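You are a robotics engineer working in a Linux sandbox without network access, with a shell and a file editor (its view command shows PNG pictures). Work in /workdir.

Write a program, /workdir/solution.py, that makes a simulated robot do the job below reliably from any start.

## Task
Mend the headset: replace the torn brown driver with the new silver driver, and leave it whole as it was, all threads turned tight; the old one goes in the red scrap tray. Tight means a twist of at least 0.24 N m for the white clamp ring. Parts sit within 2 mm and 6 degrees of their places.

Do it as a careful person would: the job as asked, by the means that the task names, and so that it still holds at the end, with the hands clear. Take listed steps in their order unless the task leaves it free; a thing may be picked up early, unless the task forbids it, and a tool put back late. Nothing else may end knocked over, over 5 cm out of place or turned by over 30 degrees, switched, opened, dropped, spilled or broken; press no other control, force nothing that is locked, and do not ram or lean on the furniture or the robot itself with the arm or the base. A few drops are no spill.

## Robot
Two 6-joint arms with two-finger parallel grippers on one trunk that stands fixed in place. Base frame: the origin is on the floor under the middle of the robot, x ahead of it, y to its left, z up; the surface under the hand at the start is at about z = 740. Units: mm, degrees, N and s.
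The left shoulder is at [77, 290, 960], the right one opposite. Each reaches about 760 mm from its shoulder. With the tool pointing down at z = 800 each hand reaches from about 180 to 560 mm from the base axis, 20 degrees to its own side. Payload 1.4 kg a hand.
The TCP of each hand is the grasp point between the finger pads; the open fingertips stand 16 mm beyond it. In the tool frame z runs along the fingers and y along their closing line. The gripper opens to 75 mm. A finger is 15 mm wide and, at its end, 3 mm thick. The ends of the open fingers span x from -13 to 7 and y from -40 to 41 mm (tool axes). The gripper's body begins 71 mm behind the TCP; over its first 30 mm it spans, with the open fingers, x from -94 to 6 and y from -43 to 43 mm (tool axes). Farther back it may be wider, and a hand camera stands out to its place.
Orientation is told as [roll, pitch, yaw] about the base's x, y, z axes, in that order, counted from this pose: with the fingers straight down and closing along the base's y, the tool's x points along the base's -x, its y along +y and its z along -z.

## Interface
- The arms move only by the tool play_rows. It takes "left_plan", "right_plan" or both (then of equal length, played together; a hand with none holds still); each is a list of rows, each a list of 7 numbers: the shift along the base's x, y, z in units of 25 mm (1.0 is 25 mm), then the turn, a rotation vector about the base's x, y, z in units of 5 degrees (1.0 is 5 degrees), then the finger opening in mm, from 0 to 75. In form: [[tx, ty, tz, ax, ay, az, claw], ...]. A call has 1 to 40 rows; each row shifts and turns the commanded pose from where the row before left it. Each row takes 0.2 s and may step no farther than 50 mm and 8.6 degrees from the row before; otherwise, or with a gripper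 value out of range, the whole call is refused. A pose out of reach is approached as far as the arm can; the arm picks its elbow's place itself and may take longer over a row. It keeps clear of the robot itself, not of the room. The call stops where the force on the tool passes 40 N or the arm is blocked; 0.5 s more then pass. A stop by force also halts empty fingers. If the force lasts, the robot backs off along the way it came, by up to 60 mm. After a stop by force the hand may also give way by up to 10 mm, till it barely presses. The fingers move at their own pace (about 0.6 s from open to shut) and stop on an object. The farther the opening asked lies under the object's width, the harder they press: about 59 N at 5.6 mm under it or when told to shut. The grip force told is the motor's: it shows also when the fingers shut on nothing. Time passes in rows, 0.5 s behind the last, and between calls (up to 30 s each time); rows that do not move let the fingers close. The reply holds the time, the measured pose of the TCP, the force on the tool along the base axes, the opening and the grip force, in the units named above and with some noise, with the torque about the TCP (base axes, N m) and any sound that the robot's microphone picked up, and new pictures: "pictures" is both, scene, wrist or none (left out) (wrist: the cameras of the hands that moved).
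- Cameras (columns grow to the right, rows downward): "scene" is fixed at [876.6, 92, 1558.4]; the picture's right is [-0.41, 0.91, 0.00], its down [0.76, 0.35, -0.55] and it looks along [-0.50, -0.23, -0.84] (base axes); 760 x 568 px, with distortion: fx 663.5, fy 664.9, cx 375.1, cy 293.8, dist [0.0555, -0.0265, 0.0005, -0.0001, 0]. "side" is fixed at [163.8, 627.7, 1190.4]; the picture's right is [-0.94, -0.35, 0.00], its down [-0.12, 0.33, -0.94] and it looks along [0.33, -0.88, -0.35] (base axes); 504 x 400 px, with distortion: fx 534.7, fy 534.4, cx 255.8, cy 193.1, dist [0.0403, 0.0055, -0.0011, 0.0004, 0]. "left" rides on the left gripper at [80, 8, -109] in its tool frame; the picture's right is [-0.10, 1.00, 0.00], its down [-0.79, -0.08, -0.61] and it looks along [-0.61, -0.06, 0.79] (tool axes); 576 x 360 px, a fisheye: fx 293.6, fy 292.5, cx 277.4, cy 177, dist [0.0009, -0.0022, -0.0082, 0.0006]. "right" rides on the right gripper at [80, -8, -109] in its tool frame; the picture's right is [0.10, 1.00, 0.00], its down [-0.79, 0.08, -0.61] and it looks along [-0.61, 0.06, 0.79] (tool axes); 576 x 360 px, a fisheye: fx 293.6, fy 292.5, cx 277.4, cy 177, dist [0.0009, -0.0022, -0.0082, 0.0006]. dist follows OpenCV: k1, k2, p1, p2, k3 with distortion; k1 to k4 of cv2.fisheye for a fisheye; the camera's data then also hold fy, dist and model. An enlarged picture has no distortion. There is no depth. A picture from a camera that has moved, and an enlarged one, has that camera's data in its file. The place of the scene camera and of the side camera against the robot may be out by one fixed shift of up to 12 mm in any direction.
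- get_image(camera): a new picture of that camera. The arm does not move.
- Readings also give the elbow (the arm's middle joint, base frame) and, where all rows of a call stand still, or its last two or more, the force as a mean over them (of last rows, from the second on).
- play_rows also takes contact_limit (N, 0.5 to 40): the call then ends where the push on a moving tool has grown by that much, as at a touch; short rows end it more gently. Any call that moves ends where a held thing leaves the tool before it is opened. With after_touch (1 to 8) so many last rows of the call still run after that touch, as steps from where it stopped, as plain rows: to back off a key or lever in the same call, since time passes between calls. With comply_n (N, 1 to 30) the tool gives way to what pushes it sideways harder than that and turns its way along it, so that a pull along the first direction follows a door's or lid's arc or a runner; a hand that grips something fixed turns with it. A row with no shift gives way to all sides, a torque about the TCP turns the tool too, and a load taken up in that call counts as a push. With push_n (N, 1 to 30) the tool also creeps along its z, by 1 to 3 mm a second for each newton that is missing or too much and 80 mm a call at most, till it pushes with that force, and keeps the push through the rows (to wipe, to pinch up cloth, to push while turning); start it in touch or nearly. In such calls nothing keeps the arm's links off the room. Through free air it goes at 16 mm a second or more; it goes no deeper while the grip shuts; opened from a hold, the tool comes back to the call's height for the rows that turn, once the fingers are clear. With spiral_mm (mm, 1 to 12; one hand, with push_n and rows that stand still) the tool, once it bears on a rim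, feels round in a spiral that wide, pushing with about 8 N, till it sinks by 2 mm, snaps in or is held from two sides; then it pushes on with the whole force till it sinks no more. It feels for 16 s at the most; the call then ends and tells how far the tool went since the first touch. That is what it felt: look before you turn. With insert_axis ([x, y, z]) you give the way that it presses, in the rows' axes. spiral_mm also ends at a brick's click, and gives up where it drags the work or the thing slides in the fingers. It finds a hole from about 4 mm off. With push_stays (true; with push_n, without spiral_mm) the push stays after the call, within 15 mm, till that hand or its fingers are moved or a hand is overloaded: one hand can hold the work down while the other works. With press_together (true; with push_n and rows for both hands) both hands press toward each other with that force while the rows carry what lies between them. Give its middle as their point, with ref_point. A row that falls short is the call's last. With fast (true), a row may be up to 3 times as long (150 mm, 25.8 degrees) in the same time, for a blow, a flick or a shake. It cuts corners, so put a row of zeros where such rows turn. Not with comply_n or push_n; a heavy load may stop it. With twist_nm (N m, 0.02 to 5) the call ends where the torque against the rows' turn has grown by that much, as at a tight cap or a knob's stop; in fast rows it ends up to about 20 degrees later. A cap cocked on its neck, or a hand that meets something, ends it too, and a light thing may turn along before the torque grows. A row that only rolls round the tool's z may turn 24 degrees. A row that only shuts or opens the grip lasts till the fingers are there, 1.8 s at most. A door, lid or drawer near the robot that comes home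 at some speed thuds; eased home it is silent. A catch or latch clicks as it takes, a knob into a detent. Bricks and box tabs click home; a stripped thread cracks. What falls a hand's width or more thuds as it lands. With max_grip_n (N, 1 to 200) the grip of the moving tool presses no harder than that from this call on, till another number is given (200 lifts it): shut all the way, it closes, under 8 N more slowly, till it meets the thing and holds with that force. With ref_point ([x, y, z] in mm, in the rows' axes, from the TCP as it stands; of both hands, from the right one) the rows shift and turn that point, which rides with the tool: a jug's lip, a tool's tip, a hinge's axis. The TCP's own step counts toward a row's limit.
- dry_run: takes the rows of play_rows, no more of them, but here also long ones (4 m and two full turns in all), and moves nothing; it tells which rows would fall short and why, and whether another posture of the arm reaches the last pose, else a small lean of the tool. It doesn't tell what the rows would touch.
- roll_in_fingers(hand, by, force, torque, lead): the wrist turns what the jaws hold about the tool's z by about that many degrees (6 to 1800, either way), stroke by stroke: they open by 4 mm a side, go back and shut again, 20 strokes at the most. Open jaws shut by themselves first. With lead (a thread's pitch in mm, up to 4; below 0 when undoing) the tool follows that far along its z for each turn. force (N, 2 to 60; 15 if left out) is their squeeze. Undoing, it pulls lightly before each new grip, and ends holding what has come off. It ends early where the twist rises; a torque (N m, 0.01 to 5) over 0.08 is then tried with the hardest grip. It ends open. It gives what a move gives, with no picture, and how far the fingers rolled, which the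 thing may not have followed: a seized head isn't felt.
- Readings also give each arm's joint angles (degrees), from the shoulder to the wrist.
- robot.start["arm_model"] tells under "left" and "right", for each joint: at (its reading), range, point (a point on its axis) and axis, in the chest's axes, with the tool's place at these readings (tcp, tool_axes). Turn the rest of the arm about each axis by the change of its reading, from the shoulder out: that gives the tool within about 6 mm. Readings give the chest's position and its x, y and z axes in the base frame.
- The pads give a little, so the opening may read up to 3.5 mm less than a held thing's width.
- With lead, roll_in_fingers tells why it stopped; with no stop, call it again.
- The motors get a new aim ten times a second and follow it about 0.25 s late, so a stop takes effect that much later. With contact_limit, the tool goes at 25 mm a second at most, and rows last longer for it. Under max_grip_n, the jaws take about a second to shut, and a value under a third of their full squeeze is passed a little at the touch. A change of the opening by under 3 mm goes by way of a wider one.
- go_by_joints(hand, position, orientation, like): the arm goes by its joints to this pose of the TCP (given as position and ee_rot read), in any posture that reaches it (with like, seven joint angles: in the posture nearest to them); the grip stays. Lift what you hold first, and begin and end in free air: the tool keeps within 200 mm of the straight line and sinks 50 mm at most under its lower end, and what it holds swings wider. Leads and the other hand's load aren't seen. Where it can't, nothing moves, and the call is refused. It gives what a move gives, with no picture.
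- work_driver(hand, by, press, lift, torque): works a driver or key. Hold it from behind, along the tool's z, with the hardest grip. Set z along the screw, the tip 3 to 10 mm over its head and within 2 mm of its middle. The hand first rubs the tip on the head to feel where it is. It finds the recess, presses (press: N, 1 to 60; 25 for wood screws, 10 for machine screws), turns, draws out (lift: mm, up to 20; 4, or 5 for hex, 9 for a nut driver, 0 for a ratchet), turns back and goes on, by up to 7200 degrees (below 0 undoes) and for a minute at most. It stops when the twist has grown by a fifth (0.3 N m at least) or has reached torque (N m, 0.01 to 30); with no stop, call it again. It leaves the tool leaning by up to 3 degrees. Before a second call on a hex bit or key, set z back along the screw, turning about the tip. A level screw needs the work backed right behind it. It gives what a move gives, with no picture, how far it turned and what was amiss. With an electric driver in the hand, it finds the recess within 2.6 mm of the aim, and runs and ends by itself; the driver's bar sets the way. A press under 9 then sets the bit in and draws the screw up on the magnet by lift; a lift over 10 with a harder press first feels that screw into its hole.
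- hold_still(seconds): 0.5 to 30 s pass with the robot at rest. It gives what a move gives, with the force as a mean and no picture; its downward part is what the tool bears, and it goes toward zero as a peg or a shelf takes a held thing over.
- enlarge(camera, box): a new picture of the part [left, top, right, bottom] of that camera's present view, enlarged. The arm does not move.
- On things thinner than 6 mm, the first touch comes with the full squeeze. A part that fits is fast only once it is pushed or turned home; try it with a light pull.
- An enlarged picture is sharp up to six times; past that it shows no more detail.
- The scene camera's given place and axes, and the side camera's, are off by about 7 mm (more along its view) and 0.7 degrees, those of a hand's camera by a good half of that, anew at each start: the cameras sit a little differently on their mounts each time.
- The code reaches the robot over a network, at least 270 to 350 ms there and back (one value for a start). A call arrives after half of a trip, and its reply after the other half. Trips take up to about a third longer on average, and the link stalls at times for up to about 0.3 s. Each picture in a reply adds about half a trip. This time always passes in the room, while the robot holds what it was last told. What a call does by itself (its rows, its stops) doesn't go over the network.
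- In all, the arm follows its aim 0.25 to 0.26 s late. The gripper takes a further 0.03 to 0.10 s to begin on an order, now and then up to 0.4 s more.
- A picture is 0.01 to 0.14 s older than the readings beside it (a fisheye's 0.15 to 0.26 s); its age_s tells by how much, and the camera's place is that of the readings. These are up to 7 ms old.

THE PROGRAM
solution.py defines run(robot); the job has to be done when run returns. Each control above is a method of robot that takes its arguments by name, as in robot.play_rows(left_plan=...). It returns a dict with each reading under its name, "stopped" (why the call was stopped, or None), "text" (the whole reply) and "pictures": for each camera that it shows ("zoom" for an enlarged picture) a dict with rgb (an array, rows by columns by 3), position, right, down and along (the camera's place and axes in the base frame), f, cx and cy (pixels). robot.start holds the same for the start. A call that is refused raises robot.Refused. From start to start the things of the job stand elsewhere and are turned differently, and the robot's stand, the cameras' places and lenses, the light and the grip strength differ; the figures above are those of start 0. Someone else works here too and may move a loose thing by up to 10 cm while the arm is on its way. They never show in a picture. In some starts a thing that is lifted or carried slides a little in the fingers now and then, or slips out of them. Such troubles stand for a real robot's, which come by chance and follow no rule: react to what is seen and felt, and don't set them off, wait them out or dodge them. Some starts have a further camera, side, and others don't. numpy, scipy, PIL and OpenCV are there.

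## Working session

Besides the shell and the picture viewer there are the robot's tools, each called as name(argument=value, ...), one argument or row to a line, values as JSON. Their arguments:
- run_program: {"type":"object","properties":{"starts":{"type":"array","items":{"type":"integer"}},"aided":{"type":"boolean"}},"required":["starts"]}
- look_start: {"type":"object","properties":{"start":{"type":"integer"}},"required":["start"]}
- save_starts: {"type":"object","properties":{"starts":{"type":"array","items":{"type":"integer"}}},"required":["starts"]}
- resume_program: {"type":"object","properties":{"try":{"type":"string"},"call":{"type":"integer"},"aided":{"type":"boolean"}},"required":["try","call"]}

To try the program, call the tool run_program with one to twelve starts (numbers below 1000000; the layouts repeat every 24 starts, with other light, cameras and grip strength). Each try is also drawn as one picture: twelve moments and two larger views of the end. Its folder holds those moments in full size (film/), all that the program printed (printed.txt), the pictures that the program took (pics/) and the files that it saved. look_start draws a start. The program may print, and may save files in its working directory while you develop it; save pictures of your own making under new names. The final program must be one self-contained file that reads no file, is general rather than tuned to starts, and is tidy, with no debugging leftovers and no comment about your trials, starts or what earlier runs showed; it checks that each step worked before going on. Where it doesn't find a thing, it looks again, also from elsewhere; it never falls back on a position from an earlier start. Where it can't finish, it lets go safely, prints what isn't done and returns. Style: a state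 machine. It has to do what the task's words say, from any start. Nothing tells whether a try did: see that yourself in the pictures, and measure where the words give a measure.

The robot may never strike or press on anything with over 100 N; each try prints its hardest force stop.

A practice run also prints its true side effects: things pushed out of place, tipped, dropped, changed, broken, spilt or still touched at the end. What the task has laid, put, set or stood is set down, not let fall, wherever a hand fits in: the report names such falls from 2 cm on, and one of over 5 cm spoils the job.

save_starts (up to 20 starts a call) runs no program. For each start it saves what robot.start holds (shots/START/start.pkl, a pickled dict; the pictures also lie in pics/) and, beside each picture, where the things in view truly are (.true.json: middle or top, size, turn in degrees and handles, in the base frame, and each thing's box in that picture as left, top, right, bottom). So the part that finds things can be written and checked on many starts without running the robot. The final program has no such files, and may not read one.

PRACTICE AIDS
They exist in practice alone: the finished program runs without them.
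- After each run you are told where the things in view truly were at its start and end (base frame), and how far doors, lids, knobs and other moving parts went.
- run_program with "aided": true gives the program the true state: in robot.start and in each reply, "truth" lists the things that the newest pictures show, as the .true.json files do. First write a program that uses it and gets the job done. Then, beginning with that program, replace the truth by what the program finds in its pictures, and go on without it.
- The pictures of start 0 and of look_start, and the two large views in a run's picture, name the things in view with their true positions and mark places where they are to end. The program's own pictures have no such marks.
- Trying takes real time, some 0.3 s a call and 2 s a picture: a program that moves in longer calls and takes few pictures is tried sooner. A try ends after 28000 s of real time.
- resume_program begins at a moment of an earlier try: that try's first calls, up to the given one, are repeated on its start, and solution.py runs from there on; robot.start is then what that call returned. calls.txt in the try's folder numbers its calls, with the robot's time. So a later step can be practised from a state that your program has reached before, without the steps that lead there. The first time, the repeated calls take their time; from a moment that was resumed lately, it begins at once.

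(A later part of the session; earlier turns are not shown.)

View /workdir/runs/043_start26/film.png

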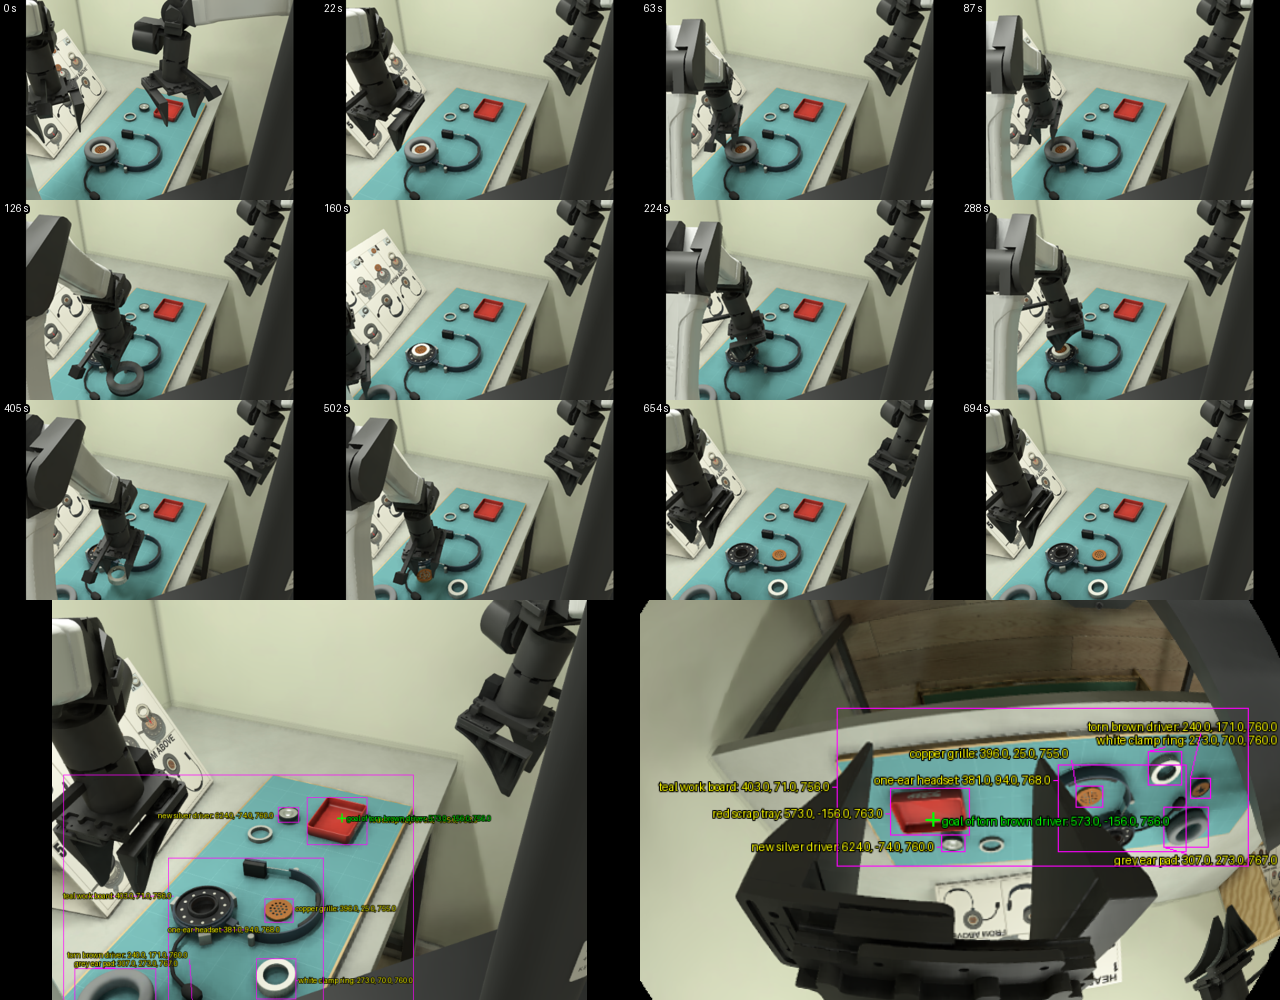

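```bash
cd /workdir/dev; wc -l src/*.py; cat src/a_base.py
```

```text
  338 src/a_base.py
  346 src/b_hand.py
  308 src/c_parts.py
  808 src/d_job.py
 1800 total
"""Replace the torn driver of a one-ear headset.

All places are given in the mat's frame: origin in the middle of the teal mat, x away from the
robot, y along the mat to the left, z up, in mm.  The arms' own readings are several millimetres
and degrees off, so each hand finds its true pose from the mat's grid and finds the parts in the
same picture.  The job itself is the state machine in class Job.
"""
import copy
import re
from contextlib import suppress
from dataclasses import dataclass, replace

import cv2
import numpy as np
from scipy.ndimage import map_coordinates
from scipy.optimize import least_squares
from scipy.spatial.transform import Rotation

UP = np.array([0.0, 0.0, 1.0])
FINGERS_DOWN = np.diag([-1.0, 1.0, -1.0])
CIRCLE = np.array([[np.cos(angle), np.sin(angle), 0] for angle in np.radians(range(0, 360, 10))])

MAT_HALF = np.array([156.0, 396.0])
MAT_THICKNESS = 12.0
TABLE_HEIGHT = 740.0
GRID_PITCH = 50


class Setback(Exception):
    """A step did not work out; the state machine looks again and retries."""


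class GripLost(Setback):
    """A move ended because the held thing left the fingers."""


# ---------------------------------------------------------------- geometry

def rotation(vector):
    """Rotation matrix of a rotation vector in degrees."""
    return Rotation.from_rotvec(vector, degrees=True).as_matrix()


def rotation_vector(matrix):
    return Rotation.from_matrix(matrix).as_rotvec(degrees=True)


def attitude(yaw, tilt):
    """Tool axes with the fingers leaning by tilt towards the heading yaw and closing level."""
    return rotation([0, 0, yaw]) @ rotation([0, -tilt, 0]) @ FINGERS_DOWN


def heading(vector):
    return float(np.degrees(np.arctan2(vector[1], vector[0])))


def wrap(angle):
    return (angle + 180) % 360 - 180


def at(place, z):
    return np.array([place[0], place[1], z], float)


def apart(a, b=(0.0, 0.0)):
    """Level distance between two places."""
    return float(np.hypot(a[0] - b[0], a[1] - b[1]))


def ground(place):
    """Height of the surface at a place: the mat, or the table beside it."""
    return 0.0 if np.all(np.abs(place[:2]) < MAT_HALF + 4) else -MAT_THICKNESS


def robust(residuals):
    """Residuals for least_squares that give outliers little weight."""
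    return np.sign(residuals) * np.sqrt(np.log1p(residuals ** 2))


class Kinematics:
    """The arm's model, to tell which poses it reaches with room to spare."""

    JOINTS = [0, 1, 3, 4, 5, 6]
    LIMIT_MARGIN = 5

    def __init__(self, start, name):
        model = start["arm_model"][name]
        chest = np.array(start["chest position"])
        self.rest = np.array(model["at"])[self.JOINTS]
        self.points = np.array(model["point"])[self.JOINTS] + chest
        self.axes = np.array(model["axis"])[self.JOINTS]
        self.axes /= np.linalg.norm(self.axes, axis=1, keepdims=True)
        self.tcp = np.array(model["tcp"]) + chest
        self.tool = Rotation.from_matrix(np.array(model["tool_axes"]).T).as_matrix()
        limits = np.array(model["range"], float)[self.JOINTS]
        self.low, self.high = limits[:, 0] + self.LIMIT_MARGIN, limits[:, 1] - self.LIMIT_MARGIN

    def forward(self, angles):
        turn, shift, axes, points = np.eye(3), np.zeros(3), [], []
        steps = rotation(self.axes * (angles - self.rest)[:, None])
        for axis, point, step in zip(self.axes, self.points, steps):
            axes.append(turn @ axis)
            points.append(turn @ point + shift)
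            shift = turn @ (point - step @ point) + shift
            turn = turn @ step
        tcp = turn @ self.tcp + shift
        jacobian = np.vstack([np.radians(np.cross(axes, tcp - points)).T, 3 * np.array(axes).T])
        return tcp, turn @ self.tool, jacobian

    def reaches(self, tcp, tool, elbow_bend):
        angles = self.rest.copy()
        for _ in range(30):
            now, now_tool, jacobian = self.forward(angles)
            error = np.r_[tcp - now, 3 * rotation_vector(tool @ now_tool.T)]
            if np.linalg.norm(error) < 0.5:
                return bool(angles[2] > elbow_bend and np.all((angles > self.low) & (angles < self.high)))
            step = jacobian.T @ np.linalg.solve(jacobian @ jacobian.T + 0.03 * np.eye(6), error)
            angles += step * min(1, 20 / np.abs(step).max())
            angles[2] = max(angles[2], 15)
        return False


# ---------------------------------------------------------------- pictures

class View:
    """A picture with its lens, the camera's pose and two colour measures.

    warmth is log(red / the mean of green and blue) and light is log(red), both counted from the
    mat's colour.  Warmth hardly changes in shadow: 0 on the mat, about 0.4 on anything grey.
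    """

    def __init__(self, picture, mat_colour=None):
        self.rgb = picture["rgb"]
        self.focal = np.array([picture["f"], picture.get("fy", picture["f"])])
        self.centre = np.array([picture["cx"], picture["cy"]])
        self.fisheye = picture.get("model") == "fisheye"
        self.dist = picture.get("dist")
        axes = np.c_[picture["right"], picture["down"], picture["along"]]
        self.axes = Rotation.from_matrix(axes).as_matrix()
        self.position = np.array(picture["position"], float)
        logs = np.log(cv2.GaussianBlur(self.rgb.astype(np.float32), (0, 0), 0.8) + 4)
        self.warmth = logs[..., 0] - (logs[..., 1] + logs[..., 2]) / 2
        if mat_colour is None:
            teal = (self.warmth < min(-0.2, np.percentile(self.warmth, 8) + 0.15)) & (self.rgb[..., 1] > 60)
            mat_colour = np.median(logs[teal], axis=0) if teal.any() else np.log([115, 180, 178])
        self.mat_colour = mat_colour
        self.warmth -= mat_colour[0] - (mat_colour[1] + mat_colour[2]) / 2
        self.light = logs[..., 0] - mat_colour[0]
        self.clear = np.ones_like(self.light)
        self.images = {}

    def measured(self, measure):
        if measure not in self.images:
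            self.images[measure] = measure(self)
        return self.images[measure]

    @property
    def mat(self):
        return (self.warmth < 0.16) & (self.light > -1.0) & (self.clear > 0)

    @property
    def bare(self):
        """The mat less its rims and less thin dark things, which take on its colour."""
        thin = cv2.morphologyEx(self.light, cv2.MORPH_BLACKHAT, np.ones((15, 15))) > 0.3
        return cv2.erode((self.mat & ~thin).astype(np.uint8), np.ones((3, 3)))

    def posed(self, axes, position):
        view = copy.copy(self)
        view.axes, view.position = axes, position
        return view

    def nudged(self, change):
        """The view with the camera turned by change[:3] and shifted by change[3:]."""
        return self.posed(rotation(change[:3]) @ self.axes, self.position + change[3:])

    def project(self, points):
        local = (np.asarray(points, float) - self.position) @ self.axes
        across, depth = local[..., :2], local[..., 2]
        if self.fisheye:
            radius = np.linalg.norm(across, axis=-1)
            angle = np.minimum(np.arctan2(radius, depth), 1.5)
            scale = angle * np.polyval([*self.dist[::-1], 1], angle ** 2) / np.maximum(radius, 1e-9)
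        else:
            scale = 1 / np.maximum(depth, 1e-3)
            if self.dist is not None:
                square = np.minimum((across ** 2).sum(-1) * scale ** 2, 1)
                scale = scale * np.polyval([self.dist[4], self.dist[1], self.dist[0], 1], square)
        return self.centre + self.focal * across * scale[..., None]

    def rays(self, pixels):
        flat = (np.asarray(pixels, float) - self.centre) / self.focal
        if self.fisheye:
            angle = radius = np.linalg.norm(flat, axis=-1)
            for _ in range(6):
                angle = radius / np.polyval([*self.dist[::-1], 1], angle ** 2)
            flat = flat * (np.tan(angle) / np.maximum(radius, 1e-9))[..., None]
        rays = np.concatenate([flat, np.ones_like(flat[..., :1])], axis=-1) @ self.axes.T
        return rays / np.linalg.norm(rays, axis=-1, keepdims=True)

    def on_plane(self, pixels, z):
        rays = self.rays(pixels)
        return self.position + rays * ((z - self.position[2]) / np.minimum(rays[..., 2:], -0.05))

    def pixels_per_mm(self, point):
        return self.focal[0] / np.linalg.norm(point - self.position)

    def hide(self, points):
        """Mark the outline of these points as hidden."""
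        hull = cv2.convexHull(np.clip(self.project(points), -5000, 5000).astype(np.int32))
        cv2.fillConvexPoly(self.clear, hull, 0)


def sample(image, pixels):
    """Values of an image at fractional pixels; 0 outside it."""
    return map_coordinates(np.asarray(image, np.float32), [pixels[..., 1], pixels[..., 0]], order=1)


def line_normals(view, points, directions):
    """Pixels of these points, the picture's step for 1 mm along each line, and the lines' normals."""
    pixels = view.project(points)
    steps = view.project(points + directions) - pixels
    normals = np.c_[-steps[:, 1], steps[:, 0]] / (np.linalg.norm(steps, axis=1, keepdims=True) + 1e-9)
    return pixels, steps, normals


def plane_points(xs, ys, z):
    x, y = np.meshgrid(xs, ys, indexing="ij")
    return np.dstack([x, y, np.full(x.shape, float(z))])


# ---------------------------------------------------------------- the mat

POSE_DOUBT = np.array([3.0, 3.0, 3.0, 12.0, 12.0, 12.0])


def best_rectangle(evidence, half, middle, reach, cell):
    """Mean evidence, axes and middle of the level rectangle that covers the most evidence."""
    square = plane_points(*[np.arange(-reach, reach, cell)] * 2, 0)
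    best = (-np.inf, None, None)
    for yaw in range(-90, 90, 3):
        axes = rotation([0, 0, yaw])
        points = middle + square @ axes.T
        cover = cv2.blur(evidence(points), tuple(int(side / cell) * 2 + 1 for side in half[::-1]), borderType=cv2.BORDER_CONSTANT)
        if cover.max() > best[0]:
            best = (cover.max(), axes, points[np.unravel_index(cover.argmax(), cover.shape)])
    return best


def find_mat(views):
    """Rough axes and origin of the mat in the base frame, from views posed in the base frame."""
    votes = [np.where(view.mat, 1.0, np.where(view.light > 0, -0.4, 0.0)) for view in views]

    def evidence(points):
        return np.clip(sum(sample(vote, view.project(points)) for vote, view in zip(votes, views)), -0.4, 1)

    score, axes, origin = best_rectangle(evidence, MAT_HALF, np.array([400, 0, TABLE_HEIGHT + MAT_THICKNESS]), 750, 8)
    if score < 0.25:
        raise Setback("the mat is not in view")
    return axes, origin


def fit_mat_outline(view):
    """The view, posed so that the mat's border lies where the picture shows it."""
    mat = cv2.morphologyEx(view.mat.astype(np.uint8), cv2.MORPH_OPEN, np.ones((3, 3)))
    outlines = [c[::2, 0] for c in cv2.findContours(mat, cv2.RETR_EXTERNAL, cv2.CHAIN_APPROX_NONE)[0] if len(c) > 60]
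    if not outlines:
        return view
    pixels = np.vstack(outlines).astype(float)
    soft = cv2.GaussianBlur(mat.astype(np.float32), (0, 0), 2)
    outward = -np.c_[sample(cv2.Sobel(soft, -1, 1, 0), pixels), sample(cv2.Sobel(soft, -1, 0, 1), pixels)]
    outward /= np.linalg.norm(outward, axis=1, keepdims=True) + 1e-9
    table = (view.warmth > 0.2) & (view.light > -0.1)
    border = np.all([sample(table, pixels + step * outward) > 0.5 for step in (3, 9)], axis=0)
    border &= sample(view.mat, pixels + 16 * outward) < 0.5
    pixels = (pixels + 0.5 * outward)[border]

    def residuals(change, scale):
        moved = view.nudged(change)
        points = moved.on_plane(pixels, 0)
        slant = view.focal[0] * moved.position[2] / ((points - moved.position) ** 2).sum(1)
        return np.r_[robust(np.max(np.abs(points[:, :2]) - MAT_HALF, axis=1) * slant / scale), change / POSE_DOUBT]

    change = np.zeros(6)
    for scale in (20, 8, 3, 1.5):
        change = least_squares(residuals, change, args=(scale,), x_scale=POSE_DOUBT, max_nfev=20).x
    return view.nudged(change)


def grid_samples():
    lines_x, lines_y = [np.arange(-(half - 10) // GRID_PITCH + 1, (half - 10) // GRID_PITCH + 1) * GRID_PITCH
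                        for half in MAT_HALF]
    along_y = plane_points(lines_x, np.arange(-385, 386, 6), 0).reshape(-1, 3)
    along_x = plane_points(np.arange(-147, 148, 6), lines_y, 0).reshape(-1, 3)
    return np.vstack([along_y, along_x]), np.repeat([[0, 1.0, 0], [1.0, 0, 0]], [len(along_y), len(along_x)], axis=0)


GRID_POINTS, GRID_DIRECTIONS = grid_samples()


def fit_mat_grid(view, windows):
    """The view posed by the mat's grid lines, and the number of line pieces that agree with it.

    In each pass the lines are sought within so many pixels of where the pose so far puts them.
    """
    mat = cv2.erode(view.mat.astype(np.uint8), np.ones((5, 5)), borderValue=0).astype(np.float32)
    grey = np.log(cv2.GaussianBlur(view.rgb.astype(np.float32) @ np.float32([0.55, 0.3, 0.15]), (0, 0), 0.7) + 4)
    change, agreeing = np.zeros(6), 0
    for window in windows:
        moved = view.nudged(change)
        pixels, steps, normals = line_normals(moved, GRID_POINTS, GRID_DIRECTIONS)
        to_next_line = moved.project(GRID_POINTS + GRID_PITCH * GRID_DIRECTIONS[:, [1, 0, 2]]) - pixels
        free = np.abs((to_next_line * normals).sum(1)) > 2.5 * window
        for side in (-1, 0, 1):
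            free &= sample(mat, pixels + side * min(window, 6) * normals) > 0.9
        if free.sum() < 30:
            continue
        points, pixels, steps, normals = GRID_POINTS[free], pixels[free], steps[free], normals[free]
        offsets = np.linspace(-window, window, 2 * max(12, int(window)) + 1)
        across = pixels[:, None] + offsets[:, None] * normals[:, None]
        flank = (np.maximum(2.5, 0.9 * np.linalg.norm(steps, axis=1))[:, None] * normals)[:, None]
        along = np.linspace(-6, 6, 11)[:, None, None, None] * steps[:, None]
        left, middle, right = [sample(grey, across + side * flank + along).mean(0) for side in (-1, 0, 1)]
        ridge = (middle - (left + right) / 2) * (middle > np.maximum(left, right) + 0.005) * (sample(mat, across) > 0.9)
        peak = ridge.argmax(1)
        found = (peak > 0) & (peak < len(offsets) - 1)
        points, normals = points[found], normals[found]
        seen = pixels[found] + offsets[peak[found], None] * normals

        def residuals(change, scale):
            misses = ((view.nudged(change).project(points) - seen) * normals).sum(1)
            return np.r_[robust(misses / scale), change / POSE_DOUBT]

        for scale in (window / 4, max(0.35, window / 14)):
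            fit = least_squares(residuals, change, args=(scale,), x_scale=POSE_DOUBT, max_nfev=25)
            change = fit.x
        agreeing = int((np.abs(fit.fun[:-6]) < 1).sum())
    return view.nudged(change), agreeing
```

```bash
cd /workdir/dev; cat src/b_hand.py
```

```text
# ---------------------------------------------------------------- the hands

TIP = np.array([1.5, 0.0, 14.5])
WRIST_TO_TIP = 235.0
FULL_OPENING = 75.0
LEAST_TILT = 12

# Corners of one finger in tool axes, with y counted from its gripping face.
FINGER_CORNERS = np.array([[6.99, 0, 14.68], [-4.14, 0, 14.46], [7.04, 2.83, 14.0], [7.24, 7.5, -12.94],
                           [7.59, 16.02, -34.02], [-28.53, 0, -14.37], [8, 24, -54], [-62, 0, -54]])
FINGER_EDGES = [(4, 3), (3, 2), (0, 1), (1, 5)]


def finger(side, opening):
    return (FINGER_CORNERS + [0, opening / 2, 0]) * [1, side, 1]


def fit_fingers(views, opening, change, windows):
    """How the camera must be nudged, in tool axes, for the fingers' edges to match these views."""
    points, directions, sides = [], [], []
    for side in (-1, 1):
        corners = finger(side, opening)
        for a, b in FINGER_EDGES:
            length = np.linalg.norm(corners[b] - corners[a])
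            for share in np.linspace(0.1, 0.9, int(length)):
                points.append(corners[a] + share * (corners[b] - corners[a]))
                directions.append((corners[b] - corners[a]) / length)
                sides.append([side])
    points, directions = np.array(points), np.array(directions)
    greys = [cv2.GaussianBlur(view.rgb.astype(np.float32).mean(2), (0, 0), 0.6) for view in views]
    doubt = np.array([0.17, 0.17, 0.17, 5, 5, 5])
    for window in windows:
        edges = []
        for view, grey in zip(views, greys):
            scale = view.focal[0] / 300
            pixels, _, normals = line_normals(view.nudged(change), points, directions)
            normals = normals * sides
            offsets = np.arange(-window * scale, window * scale + 0.01, 0.25)
            across = pixels[:, None] + offsets[:, None] * normals[:, None]
            peak = (sample(grey, across + 0.75 * normals[:, None]) - sample(grey, across - 0.75 * normals[:, None])).argmax(1)
            seen = pixels + offsets[peak, None] * normals
            inside, outside = sample(grey, seen - 3 * normals), sample(grey, seen + 3 * normals)
            found = (peak > 0) & (peak < len(offsets) - 1) & (inside > 0) & (outside > 1.8 * inside)
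            edges.append((view, points[found], seen[found], normals[found] / scale ** 0.5))

        def residuals(change):
            misses = [((view.nudged(change).project(p) - seen) * normals).sum(1) for view, p, seen, normals in edges]
            return np.r_[robust(np.concatenate(misses) / (0.15 * window)), change / doubt]

        change = least_squares(residuals, change, x_scale=[0.5, 0.5, 0.5, 1, 1, 1]).x
    return change


class Hand:
    """One arm, steered by the middle of its finger ends (the tip) in the mat's frame."""

    def __init__(self, robot, name, heard):
        self.robot, self.name, self.heard = robot, name, heard
        self.kinematics = Kinematics(robot.start, name)
        self.read(robot.start)
        self.aim_tcp, self.aim_tool = self.tcp, self.tool
        self.claw = FULL_OPENING
        self.grip = None
        self.reach_known = {}
        self.view = View(robot.start["pictures"][name])
        self.mat_colour = self.view.mat_colour
        self.mount_axes = self.tool.T @ self.view.axes
        self.mount_place = self.tool.T @ (self.view.position - self.tcp)

    def read(self, reply):
        self.tcp = np.array(reply[f"{self.name}_position"], float)
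        self.tool = Rotation.from_euler("xyz", reply[f"{self.name}_ee_rot"], degrees=True).as_matrix() @ FINGERS_DOWN
        self.joints = [float(angle) for angle in reply[f"{self.name}_joint angles"]]
        self.twist = float(reply[f"{self.name}_wrist_torque"][2])
        self.opening = float(reply[f"{self.name}_gripper_width"])
        self.listen(reply)

    def listen(self, reply):
        self.heard += str(reply.get("heard", "")).replace(",", " ").split()

    def set_mat(self, axes, origin):
        """Take the mat's pose in the base frame; looks correct what follows from it."""
        self.mat_axes, self.mat_origin = axes, origin
        self.skew, self.tip_fix = np.zeros(3), np.zeros(3)

    # The readings are off by a shift and by a skew at the wrist, which swings round with the arm.

    def swing(self, tip, axes):
        return rotation([0, 0, self.outward(tip - WRIST_TO_TIP * axes[:, 2])])

    def read_pose(self):
        return self.mat_axes.T @ (self.read_tip - self.mat_origin), self.mat_axes.T @ self.tool

    def pose(self):
        tip, axes = self.read_pose()
        skewed = rotation(self.swing(tip, axes) @ self.skew) @ axes
        return tip + WRIST_TO_TIP * (skewed - axes)[:, 2] + self.tip_fix, skewed

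    def correct(self, tip, axes):
        """Take this as the true pose that goes with the present readings."""
        read_tip, read_axes = self.read_pose()
        self.skew = self.swing(read_tip, read_axes).T @ rotation_vector(axes @ read_axes.T)
        self.tip_fix = self.tip_fix + tip - self.tip

    def readings_for(self, tip, axes):
        """The tip and the tool's axes, in the base frame, that the arm will read in this true pose."""
        tip = tip - self.tip_fix
        straight = rotation(-self.swing(tip, axes) @ self.skew) @ axes
        tip = tip + WRIST_TO_TIP * (straight - axes)[:, 2]
        return self.mat_axes @ tip + self.mat_origin, self.mat_axes @ straight

    @property
    def read_tip(self):
        return self.tcp + self.tool @ TIP

    @property
    def tip(self):
        return self.pose()[0]

    @property
    def axes(self):
        return self.pose()[1]

    @property
    def axes_fix(self):
        return self.axes @ self.tool.T

    @property
    def yaw(self):
        return heading(self.axes[:, 1]) - 90

    @property
    def ahead(self):
        """The level direction at right angles to the fingers' closing line."""
        return np.cross(self.axes[:, 1], UP)

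    @property
    def pivot(self):
        """Where the arm's first axis stands."""
        return self.mat_axes.T @ (self.kinematics.points[0] - self.mat_origin)

    def outward(self, place):
        """The heading in which the arm reaches out to a place."""
        return heading(at(place, 0) - self.pivot)

    def reaches(self, tip, yaw, tilt, headroom=60):
        tip, tool = self.readings_for(tip, attitude(yaw, tilt))
        return all(self.kinematics.reaches(tip - tool @ TIP + lift * UP, tool, bend) for lift, bend in ((0, 42), (headroom, 34)))

    def reaches_out(self, place, tilt):
        """Whether the arm can work at a place with the tool leaning straight outward."""
        key = (round(apart(place, self.pivot) / 8), round(place[2] / 15), round(tilt))
        if key not in self.reach_known:
            self.reach_known[key] = self.reaches(place, self.outward(place), tilt)
        return self.reach_known[key]

    def least_tilt(self, place):
        return next((tilt for tilt in range(LEAST_TILT, 46, 2) if self.reaches_out(place, tilt)), np.inf)

    # -- seeing

    def calibrate(self):
        """Find how the camera sits on its mount from the fingers' outlines."""
        wide = self.view.posed(self.mount_axes, self.mount_place)
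        change = fit_fingers([wide], self.opening, np.zeros(6), (20, 12, 6, 3, 2))
        ends = [wide.nudged(change).project([2, side * (self.opening / 2 + 3), -3]) for side in (-1, 1)]
        close = [self.enlarge(end, 55).posed(self.mount_axes, self.mount_place) for end in ends]
        mounted = wide.nudged(fit_fingers(close, self.opening, change, (2, 1, 1)))
        self.mount_axes, self.mount_place = mounted.axes, mounted.position

    def enlarge(self, pixel, half):
        height, width = self.view.rgb.shape[:2]
        half = int(np.clip(half, 48, height // 2 - 1))
        x, y = np.clip(pixel, half, [width - half, height - half]).astype(int).tolist()
        reply = self.robot.enlarge(camera=self.name, box=[x - half, y - half, x + half, y + half])
        self.listen(reply)
        return View(reply["pictures"]["zoom"], self.mat_colour)

    def as_mounted(self, view):
        """The view at the camera's present pose, with the fingers marked as hiding what is behind."""
        view = view.posed(self.axes @ self.mount_axes, self.tip + self.axes @ (self.mount_place - TIP))
        view.clear = np.ones_like(view.light)
        for side in (-1, 1):
            view.hide(self.tip + (finger(side, self.opening) - TIP) @ self.axes.T)
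        view.clear = cv2.erode(view.clear, np.ones((5, 5)))
        return view

    def localise(self, view, doubt=28):
        """Correct the hand's pose by the mat in this view; tells whether that worked."""
        guess = self.as_mounted(view)
        fits = [fit_mat_grid(guess, (24, 12, 6, 3, 2))]
        if guess.position[2] > 230 or fits[0][1] < 80:
            by_outline = fit_mat_grid(fit_mat_outline(guess), (8, 5, 3, 2))
            fits.insert(int(by_outline[1] < 0.8 * fits[0][1]), by_outline)
        self.view = guess
        for fitted, agreeing in fits:
            axes = fitted.axes @ self.mount_axes.T
            tip = fitted.position - axes @ (self.mount_place - TIP)
            if agreeing >= 40 and np.linalg.norm(tip - self.tip) < doubt:
                self.correct(tip, axes)
                self.view = fitted
                return True
        return False

    def look(self):
        reply = self.play([np.zeros(6)], pictures="wrist")
        return self.localise(View(reply["pictures"][self.name], self.mat_colour))

    def zoom(self, point, radius):
        """An enlarged view of so many mm round a point, from the pose of the last look."""
        return self.as_mounted(self.enlarge(self.view.project(point), radius * self.view.pixels_per_mm(point)))

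    # -- moving

    def play(self, steps, **options):
        """Play steps (shift in mm and turn in degrees, base axes) with the present claw order."""
        rows = [[*(step[:3] / 25).tolist(), *(step[3:] / 5).tolist(), float(self.claw)] for step in steps]
        reply = self.robot.play_rows(**{f"{self.name}_plan": rows}, **options)
        self.read(reply)
        shortfall = max(map(float, re.findall(r"short by ([\d.]+) mm", reply["text"])), default=0.0)
        if reply["stopped"] or shortfall > 2:
            reason = reply["stopped"] or "out of reach"
            self.regain_aim()
            raise (GripLost if "left the tool" in reason else Setback)(f"the {self.name} arm was stopped: {reason}")
        return reply

    def regain_aim(self):
        """After a stop the commanded pose is unknown: command the pose that is read."""
        self.aim_tcp, self.aim_tool = self.tcp, self.tool
        angles = Rotation.from_matrix(self.tool @ FINGERS_DOWN).as_euler("xyz", degrees=True)
        try:
            self.read(self.robot.go_by_joints(hand=self.name, position=self.tcp.tolist(),
                                              orientation=angles.tolist(), like=self.joints))
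        except self.robot.Refused:
            pass

    def nudge(self, shift, turn=(0, 0, 0), pace=20, rest=0):
        """Shift the commanded tip and turn the tool about it (mat axes), at pace mm a row at most."""
        shift, turn = self.mat_axes @ np.asarray(shift, float), self.axes_fix.T @ np.asarray(turn, float)
        count = int(max(1, np.ceil(np.linalg.norm(shift) / pace), np.ceil(np.linalg.norm(turn) / 6)))
        steps = []
        for _ in range(count):
            tool = rotation(turn / count) @ self.aim_tool
            step = shift / count + (self.aim_tool - tool) @ TIP
            steps.append(np.r_[step, turn / count])
            self.aim_tcp, self.aim_tool = self.aim_tcp + step, tool
        steps += [np.zeros(6)] * rest
        for first in range(0, len(steps), 40):
            self.play(steps[first:first + 40])

    @property
    def lag(self):
        """How far the tip is read from where it is commanded."""
        return self.mat_axes.T @ (self.read_tip - self.aim_tcp - self.aim_tool @ TIP)

    def move(self, tip, axes, pace=20):
        """Command a pose outright; joint friction leaves the tip up to a centimetre off it."""
        tip, tool = self.readings_for(tip, axes)
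        self.nudge(self.mat_axes.T @ (tip - self.aim_tcp - self.aim_tool @ TIP),
                   self.axes_fix @ rotation_vector(tool @ self.aim_tool.T), pace, rest=1)

    def relax(self, share=0.75):
        """Take back most of a command that lies under the hand, so that it neither pushes nor creeps."""
        if self.lag[2] > 2:
            self.nudge(share * self.lag, share * self.axes_fix @ rotation_vector(self.tool @ self.aim_tool.T))

    def settle(self):
        """Relax step by step, for as long as that leaves the hand at its height."""
        height = self.tip[2]
        for _ in range(4):
            if self.tip[2] < height + 0.35:
                self.relax(0.28)

    def ease_up(self, distance, until=lambda: False):
        """Rise by this much and little more."""
        height = self.tip[2] + distance
        for _ in range(15):
            if self.tip[2] < height and not until():
                self.nudge(np.clip(height - self.tip[2], 2, 5) * UP, pace=3)

    def rise_to(self, z, pace=10):
        for _ in range(5):
            if self.tip[2] > z - 2:
                return
            self.nudge(max(z - self.tip[2] + self.lag[2] + 6, 4) * UP, pace=pace)
        raise Setback(f"the {self.name} hand does not come up")

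    def hover(self, tip, axes, clearance):
        """Travel with the tip over the height clearance, come down to this pose and look."""
        height = max(tip[2] + 16, clearance + 10)
        self.rise_to(clearance)
        self.move(at(tip, height), axes)
        self.nudge((tip[2] - 7 - height) * UP, pace=11, rest=1)
        if not self.look():
            self.nudge(15 * UP, rest=1)
            if not self.look():
                raise Setback(f"the {self.name} hand does not see the mat's grid")

    def align(self, goal, axes):
        """Bring the tip over the goal and the tool to these axes."""
        for _ in range(4):
            miss, turn = at(goal - self.tip, 0), rotation_vector(axes @ self.axes.T)
            if apart(miss) < 2 and np.linalg.norm(turn[:2]) < 1.2 and abs(turn[2]) < 4:
                break
            self.nudge(0.8 * miss, 0.9 * turn, rest=1)

    def descend(self, goal, above=0.0, stall=12.0):
        """Step down to so far above the goal, steering sideways; False if something is in the way.

        Short steps, all downward, keep the joints' friction on one side, so that the tip lands
        within about a millimetre.
        """
        unanswered = 0.0
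        for _ in range(40):
            miss, height = goal - self.tip, self.tip[2]
            left = -miss[2] - above
            if left < (0.6 if above == 0 else 1.5):
                return True
            if unanswered > max(stall, min(1.5 * left, 14)):
                break
            step = min(np.clip(0.35 * -miss[2], 2, 7), 0.8 * left)
            self.nudge([*np.clip(0.5 * miss[:2], -2, 2), -step])
            unanswered = unanswered + step if height - self.tip[2] < min(0.5, 0.3 * step) else 0.0
        return False

    def centre(self, goal, tolerance):
        """Correct sideways until a look shows the tip over the goal."""
        for _ in range(4):
            if apart(goal, self.tip) < tolerance:
                return True
            for _ in range(4):
                self.nudge(at(np.clip(0.6 * (goal - self.tip), -2.5, 2.5), 0))
                if apart(goal, self.tip) < 0.7 * tolerance:
                    break
            self.look()
        return apart(goal, self.tip) < tolerance

    def open(self, width):
        self.claw = width
        self.play([np.zeros(6)] * 4)

    def shut(self, force):
        self.claw = 0
        self.play([np.zeros(6)] * 9, max_grip_n=force)
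```

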